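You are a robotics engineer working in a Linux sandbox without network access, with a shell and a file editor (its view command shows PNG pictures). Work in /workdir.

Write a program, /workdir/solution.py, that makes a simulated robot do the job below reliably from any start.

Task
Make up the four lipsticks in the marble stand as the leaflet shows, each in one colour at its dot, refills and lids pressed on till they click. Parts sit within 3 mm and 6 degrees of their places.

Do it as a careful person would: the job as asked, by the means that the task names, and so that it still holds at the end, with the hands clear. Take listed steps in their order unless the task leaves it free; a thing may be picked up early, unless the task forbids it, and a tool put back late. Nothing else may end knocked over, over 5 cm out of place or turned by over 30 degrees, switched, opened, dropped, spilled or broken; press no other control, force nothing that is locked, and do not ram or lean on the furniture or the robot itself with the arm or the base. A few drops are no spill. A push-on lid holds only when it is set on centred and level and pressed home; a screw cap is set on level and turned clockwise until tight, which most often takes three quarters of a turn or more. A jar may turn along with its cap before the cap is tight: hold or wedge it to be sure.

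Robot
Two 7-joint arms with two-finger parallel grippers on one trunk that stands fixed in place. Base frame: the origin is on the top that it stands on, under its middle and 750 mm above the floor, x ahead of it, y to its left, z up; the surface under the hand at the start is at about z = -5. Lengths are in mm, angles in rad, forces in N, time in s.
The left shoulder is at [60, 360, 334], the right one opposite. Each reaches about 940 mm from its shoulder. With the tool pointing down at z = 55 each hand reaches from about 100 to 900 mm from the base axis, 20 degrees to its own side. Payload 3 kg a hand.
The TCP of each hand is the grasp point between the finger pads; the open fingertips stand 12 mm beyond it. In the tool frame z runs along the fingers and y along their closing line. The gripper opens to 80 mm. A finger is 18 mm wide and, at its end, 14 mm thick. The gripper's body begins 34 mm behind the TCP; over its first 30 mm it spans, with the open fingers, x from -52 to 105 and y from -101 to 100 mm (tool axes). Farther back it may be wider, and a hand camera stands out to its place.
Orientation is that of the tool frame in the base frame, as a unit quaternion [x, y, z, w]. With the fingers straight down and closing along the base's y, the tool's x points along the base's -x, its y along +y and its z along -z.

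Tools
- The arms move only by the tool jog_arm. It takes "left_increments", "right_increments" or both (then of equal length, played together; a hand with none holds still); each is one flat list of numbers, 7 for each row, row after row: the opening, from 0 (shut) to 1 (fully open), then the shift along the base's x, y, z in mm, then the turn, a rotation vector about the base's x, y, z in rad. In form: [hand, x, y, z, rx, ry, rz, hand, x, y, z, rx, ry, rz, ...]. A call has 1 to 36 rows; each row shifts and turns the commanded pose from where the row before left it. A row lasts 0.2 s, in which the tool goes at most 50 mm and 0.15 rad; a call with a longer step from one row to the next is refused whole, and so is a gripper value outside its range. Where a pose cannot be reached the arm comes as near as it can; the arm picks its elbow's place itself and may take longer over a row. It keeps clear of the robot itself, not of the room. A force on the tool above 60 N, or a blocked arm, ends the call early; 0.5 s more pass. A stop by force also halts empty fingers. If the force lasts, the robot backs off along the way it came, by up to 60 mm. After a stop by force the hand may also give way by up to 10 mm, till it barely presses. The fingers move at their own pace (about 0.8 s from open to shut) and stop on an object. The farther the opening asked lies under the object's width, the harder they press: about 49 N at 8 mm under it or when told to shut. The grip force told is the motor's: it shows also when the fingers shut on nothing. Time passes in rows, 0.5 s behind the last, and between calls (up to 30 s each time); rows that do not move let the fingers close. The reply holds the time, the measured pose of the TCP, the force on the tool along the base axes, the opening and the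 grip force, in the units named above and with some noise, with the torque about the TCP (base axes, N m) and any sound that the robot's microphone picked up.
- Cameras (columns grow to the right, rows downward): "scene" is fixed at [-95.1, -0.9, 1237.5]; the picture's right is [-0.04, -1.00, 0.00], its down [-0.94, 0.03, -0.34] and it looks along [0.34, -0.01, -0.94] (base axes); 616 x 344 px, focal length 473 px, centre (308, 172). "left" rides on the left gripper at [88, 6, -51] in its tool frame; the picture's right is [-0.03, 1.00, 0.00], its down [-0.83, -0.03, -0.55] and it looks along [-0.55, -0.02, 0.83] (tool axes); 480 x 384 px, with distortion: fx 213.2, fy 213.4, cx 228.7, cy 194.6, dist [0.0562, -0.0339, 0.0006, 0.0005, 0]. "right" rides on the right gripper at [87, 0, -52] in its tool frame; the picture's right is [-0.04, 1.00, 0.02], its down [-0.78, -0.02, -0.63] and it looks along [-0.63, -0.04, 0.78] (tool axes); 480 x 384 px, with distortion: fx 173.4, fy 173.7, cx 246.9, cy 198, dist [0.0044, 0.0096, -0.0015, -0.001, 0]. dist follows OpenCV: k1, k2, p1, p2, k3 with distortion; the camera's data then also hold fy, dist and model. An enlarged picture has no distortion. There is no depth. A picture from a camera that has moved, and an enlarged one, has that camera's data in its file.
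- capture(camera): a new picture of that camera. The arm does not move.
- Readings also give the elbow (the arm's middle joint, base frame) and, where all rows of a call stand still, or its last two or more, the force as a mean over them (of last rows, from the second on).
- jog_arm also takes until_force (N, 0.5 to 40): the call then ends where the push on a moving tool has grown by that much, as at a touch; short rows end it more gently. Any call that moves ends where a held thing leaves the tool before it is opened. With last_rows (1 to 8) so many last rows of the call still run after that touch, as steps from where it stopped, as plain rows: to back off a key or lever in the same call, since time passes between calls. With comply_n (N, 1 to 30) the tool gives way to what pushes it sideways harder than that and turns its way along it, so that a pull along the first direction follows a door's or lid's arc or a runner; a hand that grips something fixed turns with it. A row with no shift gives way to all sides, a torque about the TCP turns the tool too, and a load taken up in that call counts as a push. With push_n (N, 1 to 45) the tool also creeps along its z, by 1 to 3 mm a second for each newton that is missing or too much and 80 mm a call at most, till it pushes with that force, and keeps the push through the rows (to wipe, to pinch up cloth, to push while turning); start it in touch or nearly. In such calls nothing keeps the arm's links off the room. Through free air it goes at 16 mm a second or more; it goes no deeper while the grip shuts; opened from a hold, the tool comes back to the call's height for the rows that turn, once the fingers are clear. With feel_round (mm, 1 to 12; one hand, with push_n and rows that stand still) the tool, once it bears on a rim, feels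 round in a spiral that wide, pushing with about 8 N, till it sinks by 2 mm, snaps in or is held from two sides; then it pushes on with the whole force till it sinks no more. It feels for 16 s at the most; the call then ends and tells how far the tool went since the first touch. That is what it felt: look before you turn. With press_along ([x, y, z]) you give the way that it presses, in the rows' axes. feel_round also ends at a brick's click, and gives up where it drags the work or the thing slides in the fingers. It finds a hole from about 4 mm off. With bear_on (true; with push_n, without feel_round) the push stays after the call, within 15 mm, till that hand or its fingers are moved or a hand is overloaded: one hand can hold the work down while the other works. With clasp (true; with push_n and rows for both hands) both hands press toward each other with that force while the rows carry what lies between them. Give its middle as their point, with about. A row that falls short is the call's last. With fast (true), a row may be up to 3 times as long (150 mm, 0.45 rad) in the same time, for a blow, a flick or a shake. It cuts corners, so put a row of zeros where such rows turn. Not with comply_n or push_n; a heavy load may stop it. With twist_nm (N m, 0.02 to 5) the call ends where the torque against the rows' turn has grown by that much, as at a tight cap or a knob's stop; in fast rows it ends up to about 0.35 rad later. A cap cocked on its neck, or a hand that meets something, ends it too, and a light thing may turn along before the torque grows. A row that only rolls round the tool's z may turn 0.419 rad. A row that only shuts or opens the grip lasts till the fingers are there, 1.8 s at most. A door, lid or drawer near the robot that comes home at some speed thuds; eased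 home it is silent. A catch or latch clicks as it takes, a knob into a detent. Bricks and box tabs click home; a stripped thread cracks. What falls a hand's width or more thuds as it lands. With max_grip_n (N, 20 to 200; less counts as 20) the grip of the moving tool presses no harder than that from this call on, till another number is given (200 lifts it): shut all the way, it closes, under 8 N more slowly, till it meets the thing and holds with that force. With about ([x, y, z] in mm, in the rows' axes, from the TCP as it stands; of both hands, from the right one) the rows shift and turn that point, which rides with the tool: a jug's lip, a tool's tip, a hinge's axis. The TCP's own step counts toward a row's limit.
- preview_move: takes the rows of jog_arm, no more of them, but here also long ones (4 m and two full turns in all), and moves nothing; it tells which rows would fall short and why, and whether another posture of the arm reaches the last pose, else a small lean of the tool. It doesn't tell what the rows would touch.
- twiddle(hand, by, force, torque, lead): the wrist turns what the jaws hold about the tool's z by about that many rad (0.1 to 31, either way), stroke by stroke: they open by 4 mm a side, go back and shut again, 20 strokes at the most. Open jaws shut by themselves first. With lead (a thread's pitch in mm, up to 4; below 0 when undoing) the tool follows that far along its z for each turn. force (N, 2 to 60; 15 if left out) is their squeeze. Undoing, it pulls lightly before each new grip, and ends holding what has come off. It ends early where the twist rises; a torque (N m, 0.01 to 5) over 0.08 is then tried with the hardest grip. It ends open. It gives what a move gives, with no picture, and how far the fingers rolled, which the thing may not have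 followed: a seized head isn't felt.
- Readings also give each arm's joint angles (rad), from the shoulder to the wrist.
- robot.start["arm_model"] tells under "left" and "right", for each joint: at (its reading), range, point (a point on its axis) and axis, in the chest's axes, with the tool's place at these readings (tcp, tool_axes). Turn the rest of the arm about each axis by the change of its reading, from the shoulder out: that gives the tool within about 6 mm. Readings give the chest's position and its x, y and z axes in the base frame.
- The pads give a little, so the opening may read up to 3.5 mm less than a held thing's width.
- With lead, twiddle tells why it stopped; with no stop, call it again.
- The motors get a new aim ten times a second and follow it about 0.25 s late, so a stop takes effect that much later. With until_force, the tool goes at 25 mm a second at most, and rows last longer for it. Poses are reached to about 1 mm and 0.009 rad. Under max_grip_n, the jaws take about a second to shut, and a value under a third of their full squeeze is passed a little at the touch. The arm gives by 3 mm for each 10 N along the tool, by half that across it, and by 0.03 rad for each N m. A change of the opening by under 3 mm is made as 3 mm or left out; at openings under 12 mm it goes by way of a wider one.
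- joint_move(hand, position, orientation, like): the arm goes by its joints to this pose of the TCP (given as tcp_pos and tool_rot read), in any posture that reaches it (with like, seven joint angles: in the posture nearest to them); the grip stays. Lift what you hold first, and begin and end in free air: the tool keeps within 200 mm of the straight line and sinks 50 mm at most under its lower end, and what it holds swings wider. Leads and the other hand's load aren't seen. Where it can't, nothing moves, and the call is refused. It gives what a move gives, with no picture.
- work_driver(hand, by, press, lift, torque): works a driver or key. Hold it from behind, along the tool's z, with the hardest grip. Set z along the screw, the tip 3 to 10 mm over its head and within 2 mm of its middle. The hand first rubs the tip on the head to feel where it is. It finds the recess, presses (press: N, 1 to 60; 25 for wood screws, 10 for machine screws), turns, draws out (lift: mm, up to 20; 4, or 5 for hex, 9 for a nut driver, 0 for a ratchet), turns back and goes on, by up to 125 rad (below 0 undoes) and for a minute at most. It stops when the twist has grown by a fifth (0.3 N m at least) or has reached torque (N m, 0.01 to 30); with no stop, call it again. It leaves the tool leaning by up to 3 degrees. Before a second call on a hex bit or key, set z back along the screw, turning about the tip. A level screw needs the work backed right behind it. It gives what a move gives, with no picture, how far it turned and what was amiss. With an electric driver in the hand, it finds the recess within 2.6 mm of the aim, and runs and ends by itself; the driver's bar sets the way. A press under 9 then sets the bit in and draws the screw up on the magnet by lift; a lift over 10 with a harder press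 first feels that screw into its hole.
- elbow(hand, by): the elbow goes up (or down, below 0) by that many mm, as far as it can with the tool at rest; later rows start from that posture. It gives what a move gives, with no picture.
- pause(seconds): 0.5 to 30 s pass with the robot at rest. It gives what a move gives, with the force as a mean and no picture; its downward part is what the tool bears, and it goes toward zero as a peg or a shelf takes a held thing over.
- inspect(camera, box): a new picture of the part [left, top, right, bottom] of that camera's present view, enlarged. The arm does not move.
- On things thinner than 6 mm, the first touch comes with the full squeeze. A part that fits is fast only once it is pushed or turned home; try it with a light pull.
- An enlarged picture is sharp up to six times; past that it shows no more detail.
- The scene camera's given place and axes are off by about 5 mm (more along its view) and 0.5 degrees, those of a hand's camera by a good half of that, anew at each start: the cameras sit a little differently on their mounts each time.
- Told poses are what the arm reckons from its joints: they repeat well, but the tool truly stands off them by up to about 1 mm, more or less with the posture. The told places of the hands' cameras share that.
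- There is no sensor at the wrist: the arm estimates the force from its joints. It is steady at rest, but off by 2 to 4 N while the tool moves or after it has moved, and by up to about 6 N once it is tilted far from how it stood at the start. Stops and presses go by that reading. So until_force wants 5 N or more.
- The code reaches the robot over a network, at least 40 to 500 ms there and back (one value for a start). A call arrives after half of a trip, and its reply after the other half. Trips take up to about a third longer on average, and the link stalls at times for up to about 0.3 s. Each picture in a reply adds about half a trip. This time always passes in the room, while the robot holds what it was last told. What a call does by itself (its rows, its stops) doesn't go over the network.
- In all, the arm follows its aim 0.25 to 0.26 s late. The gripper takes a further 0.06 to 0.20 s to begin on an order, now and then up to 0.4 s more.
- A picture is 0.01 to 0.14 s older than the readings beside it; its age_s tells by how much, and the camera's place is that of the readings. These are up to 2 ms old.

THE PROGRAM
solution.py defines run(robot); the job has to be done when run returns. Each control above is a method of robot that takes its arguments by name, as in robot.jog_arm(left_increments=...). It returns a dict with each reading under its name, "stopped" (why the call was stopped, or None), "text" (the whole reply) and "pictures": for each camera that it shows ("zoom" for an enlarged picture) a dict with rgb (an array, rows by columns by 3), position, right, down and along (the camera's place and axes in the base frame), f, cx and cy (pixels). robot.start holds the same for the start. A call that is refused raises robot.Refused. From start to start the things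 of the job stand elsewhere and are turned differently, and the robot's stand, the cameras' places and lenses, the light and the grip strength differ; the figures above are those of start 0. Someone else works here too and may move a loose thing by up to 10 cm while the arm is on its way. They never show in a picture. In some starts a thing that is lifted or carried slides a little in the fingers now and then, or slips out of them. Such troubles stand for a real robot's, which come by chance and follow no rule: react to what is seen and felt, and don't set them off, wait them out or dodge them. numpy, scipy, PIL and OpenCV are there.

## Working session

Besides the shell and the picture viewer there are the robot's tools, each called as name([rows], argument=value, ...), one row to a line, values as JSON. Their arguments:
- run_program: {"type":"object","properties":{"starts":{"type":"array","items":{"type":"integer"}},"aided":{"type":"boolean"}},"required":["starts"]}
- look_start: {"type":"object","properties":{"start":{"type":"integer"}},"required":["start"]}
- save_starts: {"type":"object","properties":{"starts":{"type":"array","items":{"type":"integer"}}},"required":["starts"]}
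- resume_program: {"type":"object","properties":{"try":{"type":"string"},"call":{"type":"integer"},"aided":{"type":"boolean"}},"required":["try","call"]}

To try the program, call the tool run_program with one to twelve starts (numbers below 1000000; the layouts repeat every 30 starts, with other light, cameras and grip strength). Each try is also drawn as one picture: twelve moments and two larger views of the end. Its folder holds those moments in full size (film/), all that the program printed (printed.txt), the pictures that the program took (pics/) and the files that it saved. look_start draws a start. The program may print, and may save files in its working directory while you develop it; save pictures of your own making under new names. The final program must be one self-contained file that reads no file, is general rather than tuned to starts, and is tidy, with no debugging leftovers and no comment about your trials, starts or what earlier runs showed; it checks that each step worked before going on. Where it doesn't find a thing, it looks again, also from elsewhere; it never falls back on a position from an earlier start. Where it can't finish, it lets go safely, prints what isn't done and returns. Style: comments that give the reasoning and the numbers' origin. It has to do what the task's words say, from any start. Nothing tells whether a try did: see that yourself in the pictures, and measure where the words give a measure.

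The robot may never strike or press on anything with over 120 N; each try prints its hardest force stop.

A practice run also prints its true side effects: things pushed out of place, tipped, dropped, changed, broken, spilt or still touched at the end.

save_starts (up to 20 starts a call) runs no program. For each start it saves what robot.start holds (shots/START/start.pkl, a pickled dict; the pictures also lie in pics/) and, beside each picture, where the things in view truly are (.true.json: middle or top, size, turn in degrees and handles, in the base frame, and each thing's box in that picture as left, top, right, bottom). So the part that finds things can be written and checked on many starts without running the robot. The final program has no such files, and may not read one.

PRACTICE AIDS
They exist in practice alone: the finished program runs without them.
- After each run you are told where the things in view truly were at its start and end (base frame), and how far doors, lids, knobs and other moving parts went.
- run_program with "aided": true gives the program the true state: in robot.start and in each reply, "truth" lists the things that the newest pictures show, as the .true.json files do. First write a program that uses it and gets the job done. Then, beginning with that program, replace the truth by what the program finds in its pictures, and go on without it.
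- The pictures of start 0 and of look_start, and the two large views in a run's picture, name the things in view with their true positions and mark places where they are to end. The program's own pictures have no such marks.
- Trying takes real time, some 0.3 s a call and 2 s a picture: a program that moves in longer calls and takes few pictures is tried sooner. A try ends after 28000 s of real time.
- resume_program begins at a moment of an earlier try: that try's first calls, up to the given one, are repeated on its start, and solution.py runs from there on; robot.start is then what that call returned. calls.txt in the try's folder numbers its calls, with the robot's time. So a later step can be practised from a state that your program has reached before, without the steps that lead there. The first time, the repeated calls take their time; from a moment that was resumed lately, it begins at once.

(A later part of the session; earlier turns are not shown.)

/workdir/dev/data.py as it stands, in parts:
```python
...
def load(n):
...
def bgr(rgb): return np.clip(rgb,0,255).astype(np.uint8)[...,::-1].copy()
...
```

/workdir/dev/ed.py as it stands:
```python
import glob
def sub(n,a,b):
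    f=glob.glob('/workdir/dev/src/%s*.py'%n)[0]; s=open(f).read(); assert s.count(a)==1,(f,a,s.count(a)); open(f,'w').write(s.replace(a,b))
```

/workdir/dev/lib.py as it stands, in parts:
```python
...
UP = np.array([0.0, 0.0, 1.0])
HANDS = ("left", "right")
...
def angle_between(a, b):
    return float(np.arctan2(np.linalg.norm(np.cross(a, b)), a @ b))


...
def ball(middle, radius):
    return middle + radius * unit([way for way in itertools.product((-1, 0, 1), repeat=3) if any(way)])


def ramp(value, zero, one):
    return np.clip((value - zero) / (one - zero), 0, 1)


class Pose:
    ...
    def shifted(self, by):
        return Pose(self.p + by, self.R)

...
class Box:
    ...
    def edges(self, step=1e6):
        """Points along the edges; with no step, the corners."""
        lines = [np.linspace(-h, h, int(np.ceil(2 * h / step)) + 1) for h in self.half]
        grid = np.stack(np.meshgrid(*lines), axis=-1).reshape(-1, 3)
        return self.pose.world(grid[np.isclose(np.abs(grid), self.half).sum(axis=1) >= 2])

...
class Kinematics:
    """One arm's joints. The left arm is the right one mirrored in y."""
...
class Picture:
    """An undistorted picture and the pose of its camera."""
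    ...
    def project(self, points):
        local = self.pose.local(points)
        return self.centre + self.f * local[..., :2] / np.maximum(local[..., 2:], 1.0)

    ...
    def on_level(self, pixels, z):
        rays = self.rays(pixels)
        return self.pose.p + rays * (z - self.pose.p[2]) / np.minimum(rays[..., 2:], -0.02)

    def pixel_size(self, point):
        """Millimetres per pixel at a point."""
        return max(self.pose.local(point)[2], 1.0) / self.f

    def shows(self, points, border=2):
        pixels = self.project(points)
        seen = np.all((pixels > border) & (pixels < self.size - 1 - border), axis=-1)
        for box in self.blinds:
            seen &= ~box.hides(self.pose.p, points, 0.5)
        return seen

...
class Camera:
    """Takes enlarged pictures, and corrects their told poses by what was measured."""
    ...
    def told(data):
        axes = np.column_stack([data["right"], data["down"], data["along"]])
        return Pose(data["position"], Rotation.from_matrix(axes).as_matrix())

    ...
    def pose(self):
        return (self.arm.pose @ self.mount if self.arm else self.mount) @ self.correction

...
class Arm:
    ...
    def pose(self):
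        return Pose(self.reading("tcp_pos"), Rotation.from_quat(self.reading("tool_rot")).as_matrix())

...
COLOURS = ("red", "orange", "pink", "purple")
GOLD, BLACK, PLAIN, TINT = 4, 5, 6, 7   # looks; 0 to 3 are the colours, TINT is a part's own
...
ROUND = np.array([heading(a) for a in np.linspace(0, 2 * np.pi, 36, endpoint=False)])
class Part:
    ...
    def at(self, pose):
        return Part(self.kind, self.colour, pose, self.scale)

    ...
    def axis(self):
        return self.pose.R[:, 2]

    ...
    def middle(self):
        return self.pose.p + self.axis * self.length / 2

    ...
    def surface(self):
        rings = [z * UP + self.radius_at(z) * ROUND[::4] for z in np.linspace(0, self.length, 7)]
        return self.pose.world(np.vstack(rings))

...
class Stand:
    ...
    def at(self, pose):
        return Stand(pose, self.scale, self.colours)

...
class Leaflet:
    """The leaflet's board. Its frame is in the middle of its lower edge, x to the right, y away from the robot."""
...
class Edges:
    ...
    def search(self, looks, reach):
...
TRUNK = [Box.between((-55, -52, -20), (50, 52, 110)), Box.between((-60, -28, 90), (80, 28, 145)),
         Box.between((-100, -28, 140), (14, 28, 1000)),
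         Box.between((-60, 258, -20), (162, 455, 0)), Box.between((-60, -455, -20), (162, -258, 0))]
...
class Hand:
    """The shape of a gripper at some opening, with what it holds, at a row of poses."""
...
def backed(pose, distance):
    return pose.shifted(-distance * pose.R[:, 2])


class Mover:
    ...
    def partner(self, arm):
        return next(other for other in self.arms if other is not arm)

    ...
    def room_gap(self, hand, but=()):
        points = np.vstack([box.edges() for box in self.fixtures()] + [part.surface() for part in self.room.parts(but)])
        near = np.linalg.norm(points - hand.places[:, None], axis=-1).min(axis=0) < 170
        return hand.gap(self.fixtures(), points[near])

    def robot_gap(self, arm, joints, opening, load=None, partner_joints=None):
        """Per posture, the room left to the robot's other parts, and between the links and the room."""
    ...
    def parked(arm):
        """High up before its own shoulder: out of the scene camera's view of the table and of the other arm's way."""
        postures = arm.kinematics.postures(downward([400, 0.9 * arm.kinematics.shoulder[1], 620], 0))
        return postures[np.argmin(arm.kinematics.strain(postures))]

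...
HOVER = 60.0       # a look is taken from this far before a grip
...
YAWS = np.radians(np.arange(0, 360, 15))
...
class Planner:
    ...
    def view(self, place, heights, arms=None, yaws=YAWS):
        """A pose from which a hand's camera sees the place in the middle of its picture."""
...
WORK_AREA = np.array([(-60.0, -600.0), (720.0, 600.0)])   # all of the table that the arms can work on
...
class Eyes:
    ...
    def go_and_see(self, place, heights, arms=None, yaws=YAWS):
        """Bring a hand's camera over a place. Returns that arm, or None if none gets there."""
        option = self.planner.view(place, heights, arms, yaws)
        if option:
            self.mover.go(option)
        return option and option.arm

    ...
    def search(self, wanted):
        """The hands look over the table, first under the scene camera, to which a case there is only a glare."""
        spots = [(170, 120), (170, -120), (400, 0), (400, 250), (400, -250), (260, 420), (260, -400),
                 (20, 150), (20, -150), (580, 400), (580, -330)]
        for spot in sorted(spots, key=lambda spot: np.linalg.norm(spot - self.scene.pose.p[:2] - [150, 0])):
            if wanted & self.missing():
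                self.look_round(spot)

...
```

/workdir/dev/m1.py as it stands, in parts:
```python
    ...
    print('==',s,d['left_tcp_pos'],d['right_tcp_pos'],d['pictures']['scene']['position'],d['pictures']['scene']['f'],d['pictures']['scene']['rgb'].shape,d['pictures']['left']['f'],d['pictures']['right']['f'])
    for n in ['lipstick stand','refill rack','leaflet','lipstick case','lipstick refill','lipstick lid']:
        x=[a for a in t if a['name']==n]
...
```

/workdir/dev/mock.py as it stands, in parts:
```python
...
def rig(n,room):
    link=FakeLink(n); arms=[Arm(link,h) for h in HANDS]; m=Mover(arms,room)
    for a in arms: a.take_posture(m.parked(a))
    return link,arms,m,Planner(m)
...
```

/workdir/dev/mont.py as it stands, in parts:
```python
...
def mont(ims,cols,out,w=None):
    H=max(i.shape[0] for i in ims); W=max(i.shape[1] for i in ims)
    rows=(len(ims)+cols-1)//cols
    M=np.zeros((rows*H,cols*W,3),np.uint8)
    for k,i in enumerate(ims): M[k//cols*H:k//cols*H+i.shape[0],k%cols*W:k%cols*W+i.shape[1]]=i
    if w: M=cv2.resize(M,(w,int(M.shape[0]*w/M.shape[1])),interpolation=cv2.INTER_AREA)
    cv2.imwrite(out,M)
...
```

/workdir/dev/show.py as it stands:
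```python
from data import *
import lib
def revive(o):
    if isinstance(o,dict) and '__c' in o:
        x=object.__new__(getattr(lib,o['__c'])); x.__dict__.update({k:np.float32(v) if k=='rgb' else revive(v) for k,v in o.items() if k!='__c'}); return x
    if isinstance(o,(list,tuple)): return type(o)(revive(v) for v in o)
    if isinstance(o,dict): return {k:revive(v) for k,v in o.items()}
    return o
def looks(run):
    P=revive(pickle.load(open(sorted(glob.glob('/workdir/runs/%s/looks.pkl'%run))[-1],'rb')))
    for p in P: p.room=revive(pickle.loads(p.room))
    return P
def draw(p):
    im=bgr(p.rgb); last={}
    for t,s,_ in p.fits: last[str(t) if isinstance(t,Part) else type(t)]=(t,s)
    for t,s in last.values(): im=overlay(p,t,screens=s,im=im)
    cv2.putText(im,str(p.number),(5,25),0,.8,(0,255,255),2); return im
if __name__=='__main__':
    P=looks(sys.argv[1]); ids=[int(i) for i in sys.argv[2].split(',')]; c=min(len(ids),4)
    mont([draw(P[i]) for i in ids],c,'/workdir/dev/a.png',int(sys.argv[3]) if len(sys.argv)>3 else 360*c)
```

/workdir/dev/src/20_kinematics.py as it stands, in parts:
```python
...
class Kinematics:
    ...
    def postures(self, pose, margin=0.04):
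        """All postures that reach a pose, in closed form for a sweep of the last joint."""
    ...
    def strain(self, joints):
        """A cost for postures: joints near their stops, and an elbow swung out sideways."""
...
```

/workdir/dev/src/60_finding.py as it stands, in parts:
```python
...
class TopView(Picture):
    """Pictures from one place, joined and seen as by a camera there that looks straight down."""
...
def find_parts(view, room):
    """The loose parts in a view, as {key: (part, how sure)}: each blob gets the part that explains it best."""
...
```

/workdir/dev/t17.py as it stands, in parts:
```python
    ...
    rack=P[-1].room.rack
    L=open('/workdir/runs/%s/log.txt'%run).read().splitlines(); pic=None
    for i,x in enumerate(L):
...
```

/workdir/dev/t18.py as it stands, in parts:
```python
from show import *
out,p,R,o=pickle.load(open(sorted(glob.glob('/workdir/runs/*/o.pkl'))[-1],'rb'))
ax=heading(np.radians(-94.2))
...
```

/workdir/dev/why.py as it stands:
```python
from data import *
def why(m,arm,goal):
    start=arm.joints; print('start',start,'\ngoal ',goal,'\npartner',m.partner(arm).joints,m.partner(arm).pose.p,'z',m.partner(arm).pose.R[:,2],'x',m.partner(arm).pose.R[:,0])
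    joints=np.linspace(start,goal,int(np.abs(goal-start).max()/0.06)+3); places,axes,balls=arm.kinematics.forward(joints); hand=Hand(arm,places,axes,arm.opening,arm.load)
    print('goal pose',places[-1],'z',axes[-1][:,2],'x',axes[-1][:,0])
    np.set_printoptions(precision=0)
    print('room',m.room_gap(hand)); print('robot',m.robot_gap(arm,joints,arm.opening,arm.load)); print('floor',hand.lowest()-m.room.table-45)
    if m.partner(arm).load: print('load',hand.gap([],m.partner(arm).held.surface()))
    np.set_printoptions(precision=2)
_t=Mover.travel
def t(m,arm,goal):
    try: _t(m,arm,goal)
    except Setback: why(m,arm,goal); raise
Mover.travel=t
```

```bash
cd /workdir/dev && sed -n '/^def table_in/,$p' src/60_finding.py; python3 - <<'EOF'
from show import *
P=looks('023_start27'); c=np.array([185,-38,16.]); ims=[]
for p in P:
    if p.shows(c[None],25)[0] and len(ims)<12:
        q=p.project(c); r=40/p.pixel_size(c)
        im=cv2.resize(cv2.getRectSubPix(bgr(p.rgb),(int(2*r),int(2*r)),tuple(map(float,q))),(200,200),interpolation=cv2.INTER_CUBIC); cv2.putText(im,'%d %s %.1f'%(p.number,p.cam,p.pixel_size(c)),(3,15),0,.5,(0,255,255),1); ims.append(im)
mont(ims,6,'a.png',1200)
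EOF
```

```text
def table_in(view, room):
    """The pixels that show the table, and neither the leaflet's drawings nor the room beyond."""
    blank = 30.0   # the leaflet has no drawings up to this height
    return view.valid & view.mask(
        lambda places: (room.tabletop().distance(places) < blank) & ~room.leaflet.box.hides(view.pose.p, places),
        room.table + blank)


def find_rack(view, room):
    """The rack is the dark block of its size: its outline is tried at all places and turns."""
    scale = room.stand.scale
    near = room.rack.pose.p if room.rack else room.leaflet.pose.world([0, -60, 0])
    near = np.array([*near[:2], room.table + Rack.SIZE[2] * scale / 2])
    light = np.log(view.value + 10)
    slopes = np.dstack([ndimage.gaussian_filter(light, 0.7 / view.cell, order=order) for order in ((0, 1), (1, 0))])
    # All sharp edges count alike, and the soft ones of shadows not at all.
    slopes = unit(slopes) * ramp(np.linalg.norm(slopes, axis=-1, keepdims=True) / view.cell, 0.03, 0.07)
    slopes[~view.valid | view.mask(lambda places: np.linalg.norm(places - near, axis=-1) > 400, near[2])] = 0
    stride, half = round(1.6 / view.cell), 100
    slopes = np.float32(cv2.GaussianBlur(slopes, (0, 0), 2.5 / view.cell))[::stride, ::stride]
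    slopes = np.pad(slopes, ((half, half), (half, half), (0, 0)))
    guesses = []
    for yaw in np.radians(np.arange(0, 180, 2.5)):
        rack = Rack(Pose(near, turn(UP * yaw)), scale)
        points, normals, _ = rack.outline(view)
        offsets = np.round((view.project(rack.pose.world(points)) - view.project(near)) / stride)
        kernel = np.zeros((2 * half + 1, 2 * half + 1, 2), np.float32)
        kernel[tuple(np.int32(np.clip(offsets + half, 0, 2 * half)).T[::-1])] = normals
        _, score, _, at = cv2.minMaxLoc(cv2.matchTemplate(slopes, kernel, cv2.TM_CCORR))
        guesses.append((score, rack.at(Pose(view.on_level(np.array(at) * stride, near[2]), rack.pose.R))))
    score, rack = max(guesses, key=lambda guess: guess[0])
    rack, support = fit(rack, view, (5, 5, 0, 0, 0, 0.05), 7.0, [room.stand.box])
    return rack if support > 0.4 else None


def resting_ways(place, room):
    """How a part may rest near a place: (kind, axis, height of its middle, sunk, hole or None, odds)."""
    scale, stand = room.stand.scale, room.stand
    floors = [(room.table, 1.0)] + [(thing.box.pose.p[2] + thing.box.half[2], 0.9) for thing in (stand, room.rack)
                                    if thing and thing.box.distance(place) < 40]
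    for kind in KINDS:
        part = Part(kind, 0, None, scale)
        for floor, odds in floors:
            yield kind, UP, floor + part.length / 2, 0.0, None, odds
            if kind != "refill":
                yield kind, -UP, floor + part.length / 2, 0.0, None, odds * 0.95
            for axis in ROUND:
                yield kind, axis, floor + part.radius, 0.0, None, odds
        holes = [(stand.seat(kind, colour).pose.p, stand.pose.p[2] + SEATS["lid"] * scale * (kind != "case"))
                 for colour in range(4) if (kind, colour) not in room.seated
                 and (kind == "case" or ("case", colour) in room.seated)]
        if kind == "refill" and room.rack:
            holes += [(foot, room.table + Rack.SIZE[2] * scale) for foot in room.rack.pose.world(Rack.FLOORS * scale)]
        for foot, rim in holes:
            if np.linalg.norm(foot - place) < 130:
                yield kind, UP, foot[2] + part.length / 2, rim - foot[2], foot, 1.05


def explain(view, evidence, colour, blob, room):
    """The parts that could make a coloured blob, as (score, share of the best possible score, part, sunk)."""
    half, play = int(85 / view.cell), int(18 / view.cell)
    spot = blob.mean(axis=0)
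    corner = np.int32(spot) - half
    windows = {look: cv2.getRectSubPix(evidence[colour if look == TINT else look], (2 * (half + play) + 1,) * 2,
                                       tuple(np.float64(corner + half))) for look in (TINT, GOLD, BLACK)}
    blocks = [thing.box for thing in (room.stand, room.rack, room.leaflet) if thing]
    guesses = []
    for kind, axis, z, sunk, hole, odds in resting_ways(view.on_level(spot, room.table + 25), room):
        part = Part(kind, colour, None, room.stand.scale)
        tint_at = part.length * (0.82 if kind == "refill" else 0.5)
        foot = view.on_level(spot, z + axis[2] * (tint_at - part.length / 2)) - axis * tint_at
        part.pose = Pose(foot, frame_about(axis))
        canvas = part.paint(view, corner, (2 * half + 1,) * 2, sunk)
        x, y, width, height = cv2.boundingRect(np.uint8(canvas >= 0))
        canvas = np.where(canvas == PLAIN, TINT, canvas)[y:y + height, x:x + width]
        scores = sum(cv2.matchTemplate(window[y:y + height + 2 * play, x:x + width + 2 * play],
                                       np.float32(canvas == look), cv2.TM_CCORR) for look, window in windows.items())
        _, score, _, at = cv2.minMaxLoc(scores)
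        part.pose = part.pose.shifted(view.on_level(spot + at - play, z) - view.on_level(spot, z))
        if hole is not None:
            possible = np.linalg.norm(part.pose.p - hole) < 9
        else:
            under = part.middle - UP * (part.length / 2 if axis[2] else part.radius)
            possible = (min(box.distance(under + 6 * UP) for box in blocks) > 0
                        and min(under[2] - room.table, *(box.distance(under) for box in blocks)) < 2)
        if possible and not room.leaflet.box.hides(view.pose.p, part.middle, -2.0):
            guesses.append((score * odds, score / np.isin(canvas, (TINT, GOLD)).sum(), part, sunk))
    return sorted(guesses, key=lambda guess: -guess[0])


def find_parts(view, room):
    """The loose parts in a view, as {key: (part, how sure)}: each blob gets the part that explains it best."""
    stand, eye = room.stand, view.pose.p
    ignored = ~table_in(view, room)
    known = np.zeros(view.valid.shape, np.uint8)
    for part in room.seated_parts():
        known |= part.paint(view, (0, 0), known.shape, stand.pose.p[2] - part.pose.p[2]) >= 0
    for spot in Stand.DOTS:
        cv2.fillConvexPoly(known, np.int32(view.project(stand.pose.world((spot + Stand.DOT_RADIUS * ROUND) * stand.scale))), 1)
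    fringe = cv2.getStructuringElement(cv2.MORPH_ELLIPSE, (2 * int(2.5 / view.cell) + 1,) * 2)
    ignored |= cv2.dilate(known, fringe) > 0

    # A pixel speaks for a look that it is like and against one that it is not. Glints may
    # be gold, and where stand or rack are seen, they may be hiding the rest of a part.
    tinted, glint = view.like[..., :4].sum(axis=-1), ramp(view.value / view.table_light, 1.1, 1.35)
    evidence = [1.3 * view.like[..., colour] + 0.4 * tinted - 0.7 for colour in range(4)]
    evidence.append(np.minimum(1.7 * view.like[..., GOLD] + 0.8 * glint * (1 - tinted) - 0.7, 1))
    evidence.append(0.8 * view.like[..., BLACK] - 0.3)
    for block in filter(None, (stand, room.rack)):
        covered = view.mask(lambda places: block.box.hides(eye, places), room.table)
        evidence[BLACK][covered] = 0
        for plane in evidence:
            plane[covered] = np.maximum(plane[covered], -0.15)

    found = {}
    blobs = [(colour, blob) for colour in range(4) for blob in view.blobs(
        ndimage.binary_opening((view.like[..., colour] > 0.5) & ~ignored, iterations=int(1.2 / view.cell)), 22, 9000)]
    while blobs:
        blobs.sort(key=lambda entry: len(entry[1]))
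        colour, blob = blobs.pop()
        for plane in evidence:
            plane[ignored] = -0.1
        guesses = [guess for guess in explain(view, evidence, colour, blob, room) if guess[1] > 0.25]
        rivals = []
        for score, share, part, sunk in guesses:
            if score > 0.8 * guesses[0][0] and len(rivals) < 5 and not any(
                    part.kind == rival.kind and part.axis @ rival.axis > 0.8 for _, _, rival, _ in rivals):
                part, support = fit(part, view, (3, 3, 0, 0, 0, 0.1), 3.0, room.blocks() + room.seated_parts())
                rivals.append((score / guesses[0][0] + 0.7 * support, share + support, part, sunk))
        if not rivals:
            continue
        _, sureness, part, sunk = max(rivals, key=lambda rival: rival[0])
        if sureness < 0.85:
            continue
        if sureness > found.get(part.key, (None, 0))[1]:
            found[part.key] = part, sureness
        ignored |= cv2.dilate(np.uint8(part.paint(view, (0, 0), known.shape, sunk) >= 0), fringe) > 0
        blobs = [(c, b[~ignored[b[:, 1], b[:, 0]]]) for c, b in blobs + [(colour, blob)]]
        blobs = [(c, b) for c, b in blobs if 22 < len(b) * view.cell ** 2 and len(b) < len(blob)]
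    return found
```

View /workdir/dev/a.png

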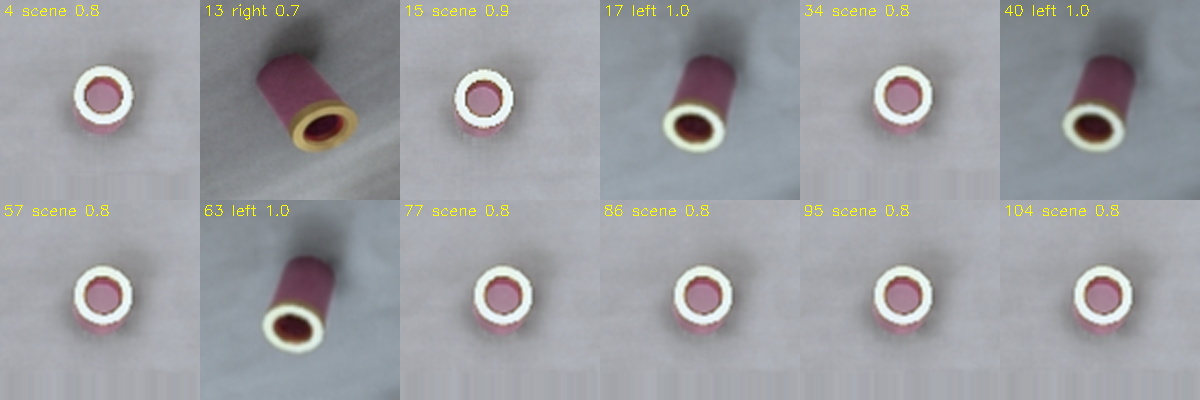

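```bash
cd /workdir/dev && sed -n '1,/^def find_stand/p' src/60_finding.py; sed -n 36,62p ../runs/023_start27/log.txt | cut -c1-200; cat > t20.py <<'EOF'
from show import *
run=sys.argv[1]; c=np.array(eval(sys.argv[2]),float)
P=looks(run)
_e=lib.explain; _f=lib.fit
def e(view,ev,colour,blob,room):
    g=_e(view,ev,colour,blob,room); at=view.on_level(blob.mean(0),c[2])
    if np.linalg.norm(at-c)<40: print('  blob',COLOURS[colour],len(blob)*view.cell**2,[(p.kind,p.axis.round(1).tolist(),round(s),round(sh,2)) for s,sh,p,_ in g[:3]])
    return g
def f(t,*a,**k):
    r=_f(t,*a,**k)
    if np.linalg.norm(t.middle-c)<40: print('     fit',t,r[0].middle,r[0].axis,round(r[1],2))
    return r
lib.explain=e; lib.fit=f
for ids in sys.argv[3:]:
    ps=[P[int(i)] for i in ids.split(',')]; room=ps[0].room; print(ids,ps[0].cam,ps[0].pose.p)
    v=TopView(ps,c[:2]-210,c[:2]+210,room.table+10,.8); r=find_parts(v,room)
    print('  ->',[(str(p),round(s,2)) for p,s in r.values()])
EOF
python3 t20.py 023_start27 185,-38,16 17 34 13
```

```text
# ------------------------------------------------------------ finding things


class TopView(Picture):
    """Pictures from one place, joined and seen as by a camera there that looks straight down."""

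    def __init__(self, pictures, low, high, z, cell):
        eye = pictures[0].pose.p
        rows, columns = np.int32((np.array(high) - low)[:2] / cell)
        super().__init__(np.zeros((rows, columns, 3), np.float32), (eye[2] - z) / cell,
                         np.array([high[1] - eye[1], high[0] - eye[0]]) / cell, Pose(eye, frame(-UP, [0, -1, 0])))
        self.cell, self.valid = cell, np.zeros((rows, columns), bool)
        self.grid = np.stack(np.meshgrid(np.arange(columns), np.arange(rows)), axis=-1)
        places = self.on_level(self.grid, z)
        for picture in pictures:
            seen, rgb = self.mask(picture.shows, z), picture.sample(picture.project(places))
            shared = seen & self.valid
            if shared.sum() > 100:   # each picture has its own exposure
                rgb *= np.median((self.rgb[shared] + 1) / (rgb[shared] + 1))
            self.rgb[seen], self.valid[seen] = rgb[seen], True
        if self.valid.any():
            self.rgb[~self.valid] = np.median(self.rgb[self.valid][::7], axis=0)
        self.value = self.rgb.max(axis=-1)
        self.level = np.median(self.value[::4, ::4])
        stride = int(10 / cell)
        self.table_light = cv2.resize(ndimage.percentile_filter(self.value[::stride, ::stride], 45, 21), (columns, rows)) + 1
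        self.like = likeness(self.rgb, self.table_light)

    def mask(self, test, z):
        """A test of places on the level z, for all pixels (worked out for every third)."""
        coarse = test(self.on_level(self.grid[::3, ::3] + 1, z))
        return np.kron(coarse, np.ones((3, 3), bool))[:self.size[1], :self.size[0]]

    def blobs(self, mask, least, most):
        """Patches with an area (mm^2) between the bounds, the largest first, each as its pixels."""
        labels = ndimage.label(mask)[0]
        patches = [np.argwhere(labels[window] == k + 1)[:, ::-1] + [window[1].start, window[0].start]
                   for k, window in enumerate(ndimage.find_objects(labels))]
        return sorted((p for p in patches if least < len(p) * self.cell ** 2 < most), key=len, reverse=True)


def find_stand(view, room):
   #39 58s joi r [ 473.7 -106.4  358.7] F [1.3 1.1 0.3] o 40.0  dq 0.01 
   #40 60s joi r [ 399.9 -324.6  620.7] F [1.3 0.8 2.2] o 40.0  dq 0.01 
 note_parts 
     red lid [ 344 -281   10] [-0.5  0.9  0. ]; orange lid [ 253 -180   10] [-0.4  0.9  0. ]; pink lid [ 311 -222   10] [-1.   0.1  0. ]; purple lid [396 265  10] [0.9 0.5 0. ]; orange refill [ 432 -1
 look_round (170, 120)
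  plan view [170.  120.   -1.6] (210, 280)  [0.  0.3 0.5 0.8 1.  1.3 1.6 1.8 2.1 2.4 2.6 2.9 3.1 3.4 3.7 -> right cost 0.2 w 0.0 o 40.0 z [-0. -0. -1.] x [ 0.3 -1.   0. ] 0.3s
   #42 70s joi r [405.6 -67.3 415.3] F [ 0.1 -0.2  1.1] o 40.0  dq 0.01 
   #43 72s joi r [185.6  62.  208.7] F [1.2 0.1 1.5] o 40.0  dq 0.06 
 note_parts 
     orange case [286 214  16] [0. 0. 1.]
 look_round (170, -120)
  plan view [ 170.  -120.    -1.6] (210, 280)  [0.  0.3 0.5 0.8 1.  1.3 1.6 1.8 2.1 2.4 2.6 2.9 3.1 3.4 3.7 -> left cost 0.3 w 0.0 o 80.0 z [-0. -0. -1.] x [ 0.9 -0.5  0. ] 0.4s
   #45 74s joi r [405.  -68.2 415.7] F [-0.2 -0.2  0.1] o 40.0  dq 0.01 
   #46 76s joi r [ 399.8 -324.6  620.1] F [0.  0.2 1.5] o 40.0  dq 0.01 
   #47 79s joi l [442.4  46.2 429. ] F [ 1.5 -0.3  0.7] o 80.0  dq 0.02 
   #48 81s joi l [ 222.9 -150.6  208. ] F [ 2.  -0.5  0.3] o 80.0  dq 0.05 
 note_parts 
     orange lid [ 252 -179   10] [-0.4  0.9  0. ]; purple case [ 124 -254   16] [0. 0. 1.]
 look_round (400, 0)
  plan view [400.    0.   -1.6] (210, 280)  [0.  0.3 0.5 0.8 1.  1.3 1.6 1.8 2.1 2.4 2.6 2.9 3.1 3.4 3.7 -> left cost 0.2 w 0.0 o 80.0 z [-0. -0. -1.] x [-1.  0.  0.] 0.0s
   #50 88s joi l [338.5  -0.1 208.5] F [ 0.8 -0.9  0.3] o 80.0  dq 0.09 
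 note_parts 
     red case [378 155  16] [0. 0. 1.]; purple refill [400  10  32] [0. 0. 1.]; red refill [394 -38  32] [0. 0. 1.]; pink refill [448  96   7] [ 0.6 -0.8  0. ]
 look_round (20, 150)
  plan view [ 20.  150.   -1.6] (210, 280)  [0.  0.3 0.5 0.8 1.  1.3 1.6 1.8 2.1 2.4 2.6 2.9 3.1 3.4 3.7 -> left cost 3.5 w 0.0 o 80.0 z [-0. -0. -1.] x [ 0.9 -0.5  0. ] 1.2s
   #52 97s joi l [108.2  99.  278.3] F [ 1.8 -1.7  0.7] o 80.0  dq 0.01 
 note_parts 
17 left [ 298.39 -193.27  257.52]
  blob pink 385.2800000000001 [('case', [0.0, 0.0, 1.0], 396, np.float64(0.23)), ('refill', [0.5, -0.9, 0.0], 115, np.float64(0.1)), ('refill', [0.6, -0.8, 0.0], 108, np.float64(0.1))]
  blob red 87.04000000000002 [('case', [0.0, 0.0, 1.0], -259, np.float64(-0.14)), ('refill', [0.0, 0.0, 1.0], -352, np.float64(-0.29)), ('refill', [-0.6, 0.8, 0.0], -354, np.float64(-0.39))]
  -> [('orange lid', np.float64(1.7)), ('purple lid', np.float64(1.13))]
34 scene [  54.21   31.35 1053.93]
  blob pink 29.440000000000005 [('refill', [0.0, 0.0, 1.0], -23, np.float64(-0.05)), ('case', [0.0, 0.0, 1.0], -76, np.float64(-0.09)), ('case', [-0.0, -0.0, -1.0], -330, np.float64(-0.41))]
  -> [('orange lid', np.float64(1.69)), ('pink lid', np.float64(1.21)), ('purple lid', np.float64(1.28))]
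13 right [371.2 -66.  188.7]
  blob pink 671.3600000000001 [('case', [0.0, 0.0, 1.0], 1552, np.float64(0.72)), ('case', [-1.0, 0.2, 0.0], 811, np.float64(0.42)), ('case', [-1.0, 0.0, 0.0], 737, np.float64(0.38))]
     fit pink case [179.55 -37.97  12.42] [0. 0. 1.] 0.87
  -> [('pink case', np.float64(1.59))]
```

```bash
cd /workdir/dev && cat > reg.py <<'EOF'
# regression of find_parts on the first survey + first hand searches of logged runs
from show import *
import json,re
def truth(s):
    T=[]
    for f in glob.glob('/workdir/shots/%d/pics/*.true.json'%(s%30)):
        j=json.load(open(f)); j=j if isinstance(j,list) else j.get('things',j)
        for t in j:
            if t['name'] in('lipstick case','lipstick refill','lipstick lid') and all(t['centre']!=u['centre'] for u in T): T.append(t)
    return T
def cases(run):
    f='/workdir/dev/cache_%s.pkl'%run
    if os.path.exists(f): return pickle.load(open(f,'rb'))
    P=looks(run); L=open('/workdir/runs/%s/log.txt'%run).read(); first=int(re.search(r'#(\d+)',L[L.index('PICK'):]).group(1))
    early=[p for p in P if p.call<first]; room=P[len(early)].room; groups=[]
    for p in early:
        if groups and groups[-1][-1].call==p.call-1 and groups[-1][-1].cam==p.cam: groups[-1].append(p)
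        else: groups.append([p])
    k=max(i for i,g in enumerate(groups) if g[0].cam=='scene' and len(g)==1)
    G=[[g for g in groups[:k] if g[0].cam=='scene'][-1]]+groups[k+1:]
    l=room.leaflet
    room.leaflet=l.at(l.pose) if hasattr(l,'pose') else Leaflet(l.foot,2*l.box.half[0])
    for g in G:
        for p in g: p.rgb=np.uint8(p.rgb); p.room=p.fits=None
    pickle.dump((room,G),open(f,'wb')); return room,G
def one(run):
    s=int(run.split('start')[1]); T=truth(s); room,G=cases(run); out=[]
    for g in G:
        for p in g: p.rgb=np.float32(p.rgb)
        if g[0].cam=='scene': v=TopView(g,*WORK_AREA,room.table+10,.8)
        else:
            c=np.mean([p.on_level(p.size/2,room.table) for p in g],axis=0); v=TopView(g,c[:2]-210,c[:2]+210,room.table+10,.8)
        def inside(pts):
            cc,rr=np.int32(np.clip(v.project(pts),0,v.size-1)).T; return np.mean(v.valid[rr,cc]&v.shows(pts))
        F=[(p,q) for p,q in find_parts(v,room).values() if inside(p.surface())>.9]; o=[]
        for t in T:
            m=[(p,q) for p,q in F if np.linalg.norm(p.middle-t['centre'])<20]
            if not m:
                if inside(ball(np.array(t['centre']),30))==1: o.append('miss:%s%s'%(t['name'][9:],[int(x) for x in t['centre'][:2]]))
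            elif not(t['name'].endswith(m[0][0].kind) and abs(np.degrees(angle_between(m[0][0].axis,UP))-t['tilt'])<30 and np.linalg.norm(m[0][0].middle-t['centre'])<8): o.append('WRONG:%s as %s %s'%(t['name'][9:],m[0][0],m[0][0].axis))
        o+=['EXTRA:%s%s%.2f'%(p,p.middle.round(),q) for p,q in F if all(np.linalg.norm(p.middle-t['centre'])>20 for t in T)]
        out.append('%s%d/%.2f %s'%(g[0].cam[0],len(F),min([q for _,q in F],default=0),' '.join(o)))
    return run+' T%d '%len(T)+'| '.join(out)
if __name__=='__main__':
    from multiprocessing import Pool
    runs=sys.argv[1:] or list({os.path.basename(d).split('start')[1]:os.path.basename(d) for d in sorted(glob.glob('/workdir/runs/*')) if os.path.exists(d+'/looks.pkl')}.values())
    with Pool(2) as p:
        for r in p.imap(one,runs): print(r,flush=True)
EOF
python3 reg.py 2>&1 | cut -c1-330
python3 - <<'EOF'
from ed import sub
sub('60','''    # A pixel speaks for a look that it is like and against one that it is not. Glints may
    # be gold, and where stand or rack are seen, they may be hiding the rest of a part.
    tinted, glint = view.like[..., :4].sum(axis=-1), ramp(view.value / view.table_light, 1.1, 1.35)
''','''    # A pixel speaks for a look that it is like and against one that it is not. Glints, above all
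    # narrow ones, may be gold, and where stand or rack are seen, they may be hiding the rest of a part.
    tinted, glint = view.like[..., :4].sum(axis=-1), ramp(view.value / view.table_light, 1.1, 1.35)
    glint += glint - ndimage.grey_opening(glint, int(9 / view.cell))
''')
sub('60','''    blocks = [thing.box for thing in (room.stand, room.rack, room.leaflet) if thing]
    guesses = []
''','''    windows[PLAIN] = np.maximum(windows[TINT], -0.1)   # a bore shows the part's colour, or is dark
    blocks, guesses = room.blocks(), []
''')
sub('60','canvas = np.where(canvas == PLAIN, TINT, canvas)[y:y + height, x:x + width]','canvas = canvas[y:y + height, x:x + width]')
sub('60','if guess[1] > 0.25]','if guess[1] > 0.18]')
sub('80','''        arm = self.go_and_see(place, (210, 280))
''','''        # From a side picked by chance, so that a second look does not meet the same glare.
        arm = (self.go_and_see(place, (210, 280), yaws=self.mover.chance.choice(YAWS, 4, replace=False))
               or self.go_and_see(place, (210, 280)))
''')
EOF
echo; python3 reg.py 2>&1 | cut -c1-330
```

```text
014_start0 T12 s12/1.28 
015_start1 T12 s12/1.02 
015_start2 T12 s9/1.41 miss:case[152, 12] miss:case[176, -37] miss:case[116, 155]| r2/1.17 miss:case[152, 12]| l2/1.08 
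015_start3 T12 s11/1.37 miss:case[161, -33]| r1/1.49 | l1/1.20 
016_start5 T12 s11/1.20 miss:case[185, -69]| l2/1.07 
023_start18 T12 s12/1.30 
023_start22 T12 s12/1.28 
023_start9 T12 s11/1.24 miss:refill[525, 105]
017_start14 T12 s12/1.06 
017_start4 T12 s12/1.21 
017_start7 T12 s10/1.28 miss:case[241, -38] miss:case[194, -162]| l0/0.00 | l3/1.35 
017_start8 T12 s10/1.03 miss:case[153, 57] miss:case[159, -156]| l2/1.15 | l2/1.13 | l3/1.38 | l3/1.51 | l1/1.50 | r3/1.18 
023_start10 T12 s10/1.22 miss:case[255, 229] miss:case[208, 165]| r2/1.15 
023_start27 T12 s11/1.21 miss:case[185, -38]| r0/0.00 | l2/1.47 miss:case[185, -38]| l4/1.38 | l0/0.00 | l1/1.35 | r3/1.40 | l4/1.37 | r0/0.00 | l1/1.37 | r0/0.00 | l0/0.00 
023_start6 T12 s10/1.20 miss:case[226, -37] miss:case[198, 145]| l1/1.49 | l5/1.42 | r5/1.22 

014_start0 T12 s12/1.29 
015_start1 T12 s12/1.39 
015_start2 T12 s9/1.42 miss:case[152, 12] miss:case[176, -37] miss:case[116, 155]| r2/1.37 miss:case[152, 12]| l2/1.25 
015_start3 T12 s11/1.39 miss:case[161, -33]| r1/1.74 | l1/1.37 
016_start5 T12 s11/1.40 miss:case[185, -69]| l2/1.27 
023_start18 T12 s12/1.33 
023_start22 T12 s12/1.32 
023_start9 T12 s11/1.45 miss:refill[525, 105]
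017_start14 T12 s12/1.30 
017_start4 T12 s12/1.26 
017_start7 T12 s11/0.97 miss:case[194, -162]| l0/0.00 | l3/1.55 
017_start8 T12 s10/1.39 miss:case[153, 57] miss:case[159, -156]| l2/1.37 | l2/1.32 | l3/1.39 | l3/1.51 | l1/1.55 | r3/1.50 
023_start10 T12 s11/1.23 miss:case[208, 165]| r2/1.33 
023_start27 T12 s11/1.22 miss:case[185, -38]| r0/0.00 | l3/0.97 | l4/1.38 | l0/0.00 | l1/1.56 | r3/1.57 | l4/1.37 | r0/0.00 | l1/1.42 | r0/0.00 | l0/0.00 
023_start6 T12 s11/1.22 miss:case[226, -37]| l1/1.71 | l5/1.43 | r5/1.33 
```

```bash
cd /workdir/dev && cat src/20_kinematics.py; cat > dbgplan.py <<'EOF'
from show import *
from mock import rig,put
import time
def room_of(run,i=-1):
    f='/workdir/dev/room_%s_%d.pkl'%(run,i)
    if not os.path.exists(f): pickle.dump(looks(run)[i].room,open(f,'wb'))
    r=pickle.load(open(f,'rb')); r.leaflet=r.leaflet.at(r.leaflet.pose); return r
def desc(o): return 'none' if not o else '%s cost %.1f w %.1f o %.1f z %s x %s'%(o.arm.hand,o.cost,o.width,o.opening,o.poses[0].R[:,2],o.poses[0].R[:,0])
def reasons(m,part,grips):
    C=collections.Counter(); best=[]
    for g in grips:
        for arm in m.arms:
            poses=[backed(g.pose,HOVER),*(g.pose.shifted(l*UP) for l in (0,20,75))]
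            gap=m.room_gap(Hand(arm,[p.p for p in poses],[p.R for p in poses],g.span+9),[part.key])
            if gap.min()<1: C[arm.hand,'room',int(gap.argmin())]+=1; continue
            Q=[arm.kinematics.postures(p) for p in poses]
            if not all(map(len,Q)): C[arm.hand,'ik']+=1; continue
            st=max(arm.kinematics.strain(q).min() for q in Q)
            rg=min(m.robot_gap(arm,q[::3],g.span+9,None,m.parked(m.partner(arm))).max() for q in Q)
            C[arm.hand,'robot' if rg<2 else 'ok?']+=1; best.append((round(rg,1),round(st,1),round(gap.min(),1),arm.hand,g.pose.R[:,2].round(2).tolist(),g.pose.R[:,0].round(2).tolist()))
    print(dict(C)); [print('  ',*b) for b in sorted(best)[::-1][:5]]
if __name__=='__main__':
  for run,key in (('023_start27',('case',3)),('023_start10',('lid',2))):
    room=room_of(run); link,arms,m,pl=rig(int(run.split('start')[1]),room); part=room.loose[key]; print(run,part,part.middle,part.axis)
    reasons(m,part,list((standing_grips if abs(part.axis[2])>.7 else crosswise_grips)(part)))
EOF
python3 dbgplan.py
```

```text
# -------------------------------------------------------------- kinematics

# Link lengths, as the joint points of robot.start["arm_model"] give them.
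UPPER_ARM, FOREARM, ELBOW_OFFSET, WRIST_OFFSET, TOOL_LENGTH = 316.0, 384.0, 82.5, 88.0, 207.0

# Balls that cover the links, as they look in the pictures: (link, place on it, radius).
BALLS = [("post", (0, 0, -305), 92), ("post", (0, 0, -225), 80), ("post", (0, 0, -140), 68),
         ("post", (0, -65, 0), 70), ("post", (0, 65, 0), 70), ("upper", (0, 0, 115), 68),
         ("upper", (0, 0, 220), 65), ("fore", (0, -50, 0), 65), ("fore", (0, 50, 0), 65),
         ("fore", (-82, 0, 95), 65), ("wrist", (0, 10, -195), 62), ("wrist", (0, 65, -95), 50),
         ("wrist", (0, 70, 0), 62), ("wrist", (0, 0, 0), 58), ("tool", (0, 0, -30), 54), ("tool", (0, 0, 50), 52)]
BALL_RADII = np.array([radius for _, _, radius in BALLS], float)


class Kinematics:
    """One arm's joints. The left arm is the right one mirrored in y."""

    def __init__(self, start, hand):
        model = start["arm_model"][hand]
        self.mirror = np.array([1.0, -1.0 if hand == "left" else 1.0, 1.0])
        self.shoulder = np.array(start["chest position"]) + model["point"][0]
        self.low, self.high = np.array(model["range"]).T

    def margin(self, joints):
        """How far the nearest joint is from its stop."""
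        return np.minimum(joints - self.low, self.high - joints).min(axis=-1)

    def forward(self, joints):
        """For rows of joint angles: the TCP, the tool's axes and the middles of the links' balls."""
        joints = np.atleast_2d(joints)
        turns = [turn(np.outer(joints[:, k], [0.0, 1.0, 0.0] if k % 2 else UP)) for k in range(7)]
        post, _, upper, fore, _, wrist, tool = itertools.accumulate(turns, np.matmul)
        elbow = upper @ [ELBOW_OFFSET, 0, UPPER_ARM]
        carpus = elbow + fore @ [-ELBOW_OFFSET, 0, FOREARM]
        flange = carpus + wrist @ [-WRIST_OFFSET, 0, 0]
        links = {"post": (0, post), "upper": (0, upper), "fore": (elbow, fore),
                 "wrist": (carpus, fore @ turns[4]), "tool": (flange, tool)}
        balls = np.stack([links[link][0] + links[link][1] @ place for link, place, _ in BALLS], axis=1)
        return (self.shoulder + (flange + tool[..., 2] * TOOL_LENGTH) * self.mirror,
                tool * np.outer(self.mirror, self.mirror), self.shoulder + balls * self.mirror)

    def postures(self, pose, margin=0.04):
        """All postures that reach a pose, in closed form for a sweep of the last joint."""
        x, y, z = (pose.R * np.outer(self.mirror, self.mirror)).T
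        j7, bend, side = (g.ravel() for g in np.meshgrid(
            np.arange(self.low[6], self.high[6], 0.04), [1.0, -1.0], [1.0, -1.0]))
        outward = np.outer(np.sin(j7), y) - np.outer(np.cos(j7), x)
        axis6 = np.outer(np.sin(j7), x) + np.outer(np.cos(j7), y)
        wrist = (pose.p - self.shoulder) * self.mirror - TOOL_LENGTH * z - WRIST_OFFSET * outward
        span, way = np.linalg.norm(wrist, axis=1), unit(wrist)
        a, b = np.hypot(UPPER_ARM, ELBOW_OFFSET), np.hypot(FOREARM, ELBOW_OFFSET)
        kink_a, kink_b = np.arctan(ELBOW_OFFSET / UPPER_ARM), np.arctan(ELBOW_OFFSET / FOREARM)
        with np.errstate(invalid="ignore", divide="ignore"):   # out of reach gives NaN
            j4 = np.pi + kink_a + kink_b - np.arccos((a * a + b * b - span ** 2) / (2 * a * b))
            off_line = np.arccos((b * b + span ** 2 - a * a) / (2 * b * span)) + kink_b
            along, across = dot(way, outward), way @ z
            slope = np.arctan2(across, along) + bend * np.arccos(np.cos(off_line) / np.hypot(along, across))
            axis5 = np.cos(slope)[:, None] * outward + np.outer(np.sin(slope), z)
            axis4 = unit(np.cross(way, axis5))
            axis3 = np.cos(j4)[:, None] * axis5 - np.sin(j4)[:, None] * np.cross(axis4, axis5)
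            j1 = np.arctan2(side * axis3[:, 1], side * axis3[:, 0])
            j2 = side * np.arccos(np.clip(axis3[:, 2], -1, 1))
            axis2 = np.column_stack([-np.sin(j1), np.cos(j1), 0 * j1])
            j3 = np.arctan2(dot(np.cross(axis2, axis4), axis3), dot(axis2, axis4))
            j5 = np.arctan2(dot(np.cross(axis4, axis6), axis5), dot(axis4, axis6))
            j6 = (np.pi - slope) % (2 * np.pi) - np.pi / 2
            joints = np.column_stack([j1, j2, j3, j4, j5, j6, j7])
            return joints[self.margin(joints) > margin]

    def strain(self, joints):
        """A cost for postures: joints near their stops, and an elbow swung out sideways."""
        room = np.minimum(joints - self.low, self.high - joints)
        # The arm is straight, and cannot follow a line, well before joint 4 meets its stop.
        room[:, 3] = np.minimum(room[:, 3], joints[:, 3] - 0.55)
        sideways = np.sin(joints[:, 1]) * np.sin(joints[:, 2])
        return (np.sum(np.maximum(1 - room / 0.45, 0) ** 2, axis=1) * 3 + 2.5 * sideways ** 2
                + 0.12 * joints[:, 2] ** 2 + 0.04 * joints[:, 4] ** 2)
023_start27 purple case [ 124.55 -254.85   15.87] [0. 0. 1.]
{('left', 'robot'): 120, ('right', 'ik'): 90, ('right', 'robot'): 30}
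   -16.5 0.1 19.3 left [-0.2, -0.35, -0.91] [0.46, 0.79, -0.41]
   -19.0 0.0 19.3 left [-0.29, -0.29, -0.91] [0.65, 0.65, -0.41]
   -19.6 0.1 19.3 left [-0.11, -0.39, -0.91] [0.24, 0.88, -0.41]
   -20.6 0.0 19.3 left [-0.35, -0.2, -0.91] [0.79, 0.46, -0.41]
   -21.5 0.0 20.3 left [-0.0, -0.41, -0.91] [0.0, 0.91, -0.41]
023_start10 pink lid [106.51   3.75   5.89] [ 0.84 -0.54  0.  ]
{('left', 'room', 2): 40, ('right', 'room', 2): 40, ('left', 'room', 1): 62, ('right', 'room', 1): 63, ('left', 'room', 3): 1, ('left', 'room', 0): 1, ('right', 'room', 0): 1}
```

View /workdir/runs/023_start27/film/00_0s.png

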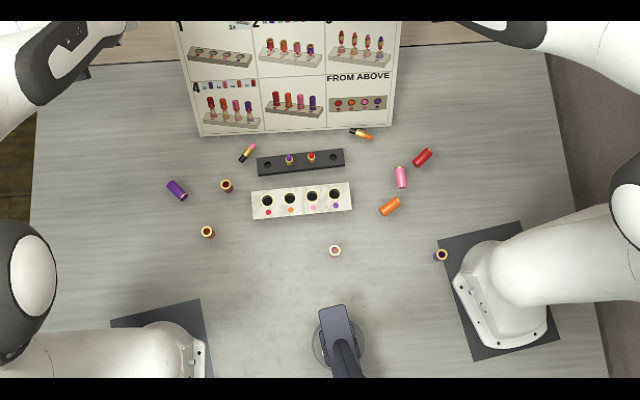

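```bash
cd /workdir/dev && cat > t21.py <<'EOF'
from show import *
ims=[]
for n in (27,10,0,7,19,24):
    s=pickle.load(open('/workdir/shots/%d/start.pkl'%n,'rb')); d=s['pictures']['scene']
    p=Picture(np.float32(d['rgb']),d['f'],(d['cx'],d['cy']),Camera.told(d)); k=1.3
    im=cv2.resize(bgr(p.rgb),None,fx=k,fy=k)
    def dots(pts,col):
        for q in p.project(pts): cv2.circle(im,tuple(np.int32(q*k)),1,col,-1)
    for b in TRUNK[:2]+TRUNK[3:]: dots(b.edges(10),(0,0,255))
    for h in HANDS:
        K=Kinematics(s,h); dots(K.shoulder-305*UP+92*ROUND,(0,255,0))
        print(n,h,K.shoulder,s['chest axes'][0],end=' ')
    print()
    cv2.putText(im,str(n),(5,25),0,.8,(0,255,255),2); ims.append(im)
mont(ims,2,'a.png',1600)
EOF
python3 t21.py
```

```text
27 left [ 59.9 360.  334.1] [1.0, 0.0005, 0.0] 27 right [  59.9 -360.   334.1] [1.0, 0.0005, 0.0] 
10 left [ 60.  359.9 334.1] [1.0, 0.0, 0.0] 10 right [  60.  -360.1  334.1] [1.0, 0.0, 0.0] 
0 left [ 60.2 360.1 333.9] [1.0, 0.0, 0.0] 0 right [  60.2 -359.9  333.9] [1.0, 0.0, 0.0] 
7 left [ 60.  359.9 334.1] [1.0, 0.0004, 0.0] 7 right [  60.  -360.1  334.1] [1.0, 0.0004, 0.0] 
19 left [ 60.  359.7 334.2] [1.0, 0.0, 0.0] 19 right [  60.  -360.3  334.2] [1.0, 0.0, 0.0] 
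24 left [ 59.9 359.9 334. ] [1.0, 0.0, 0.0] 24 right [  59.9 -360.1  334. ] [1.0, 0.0, 0.0] 
```

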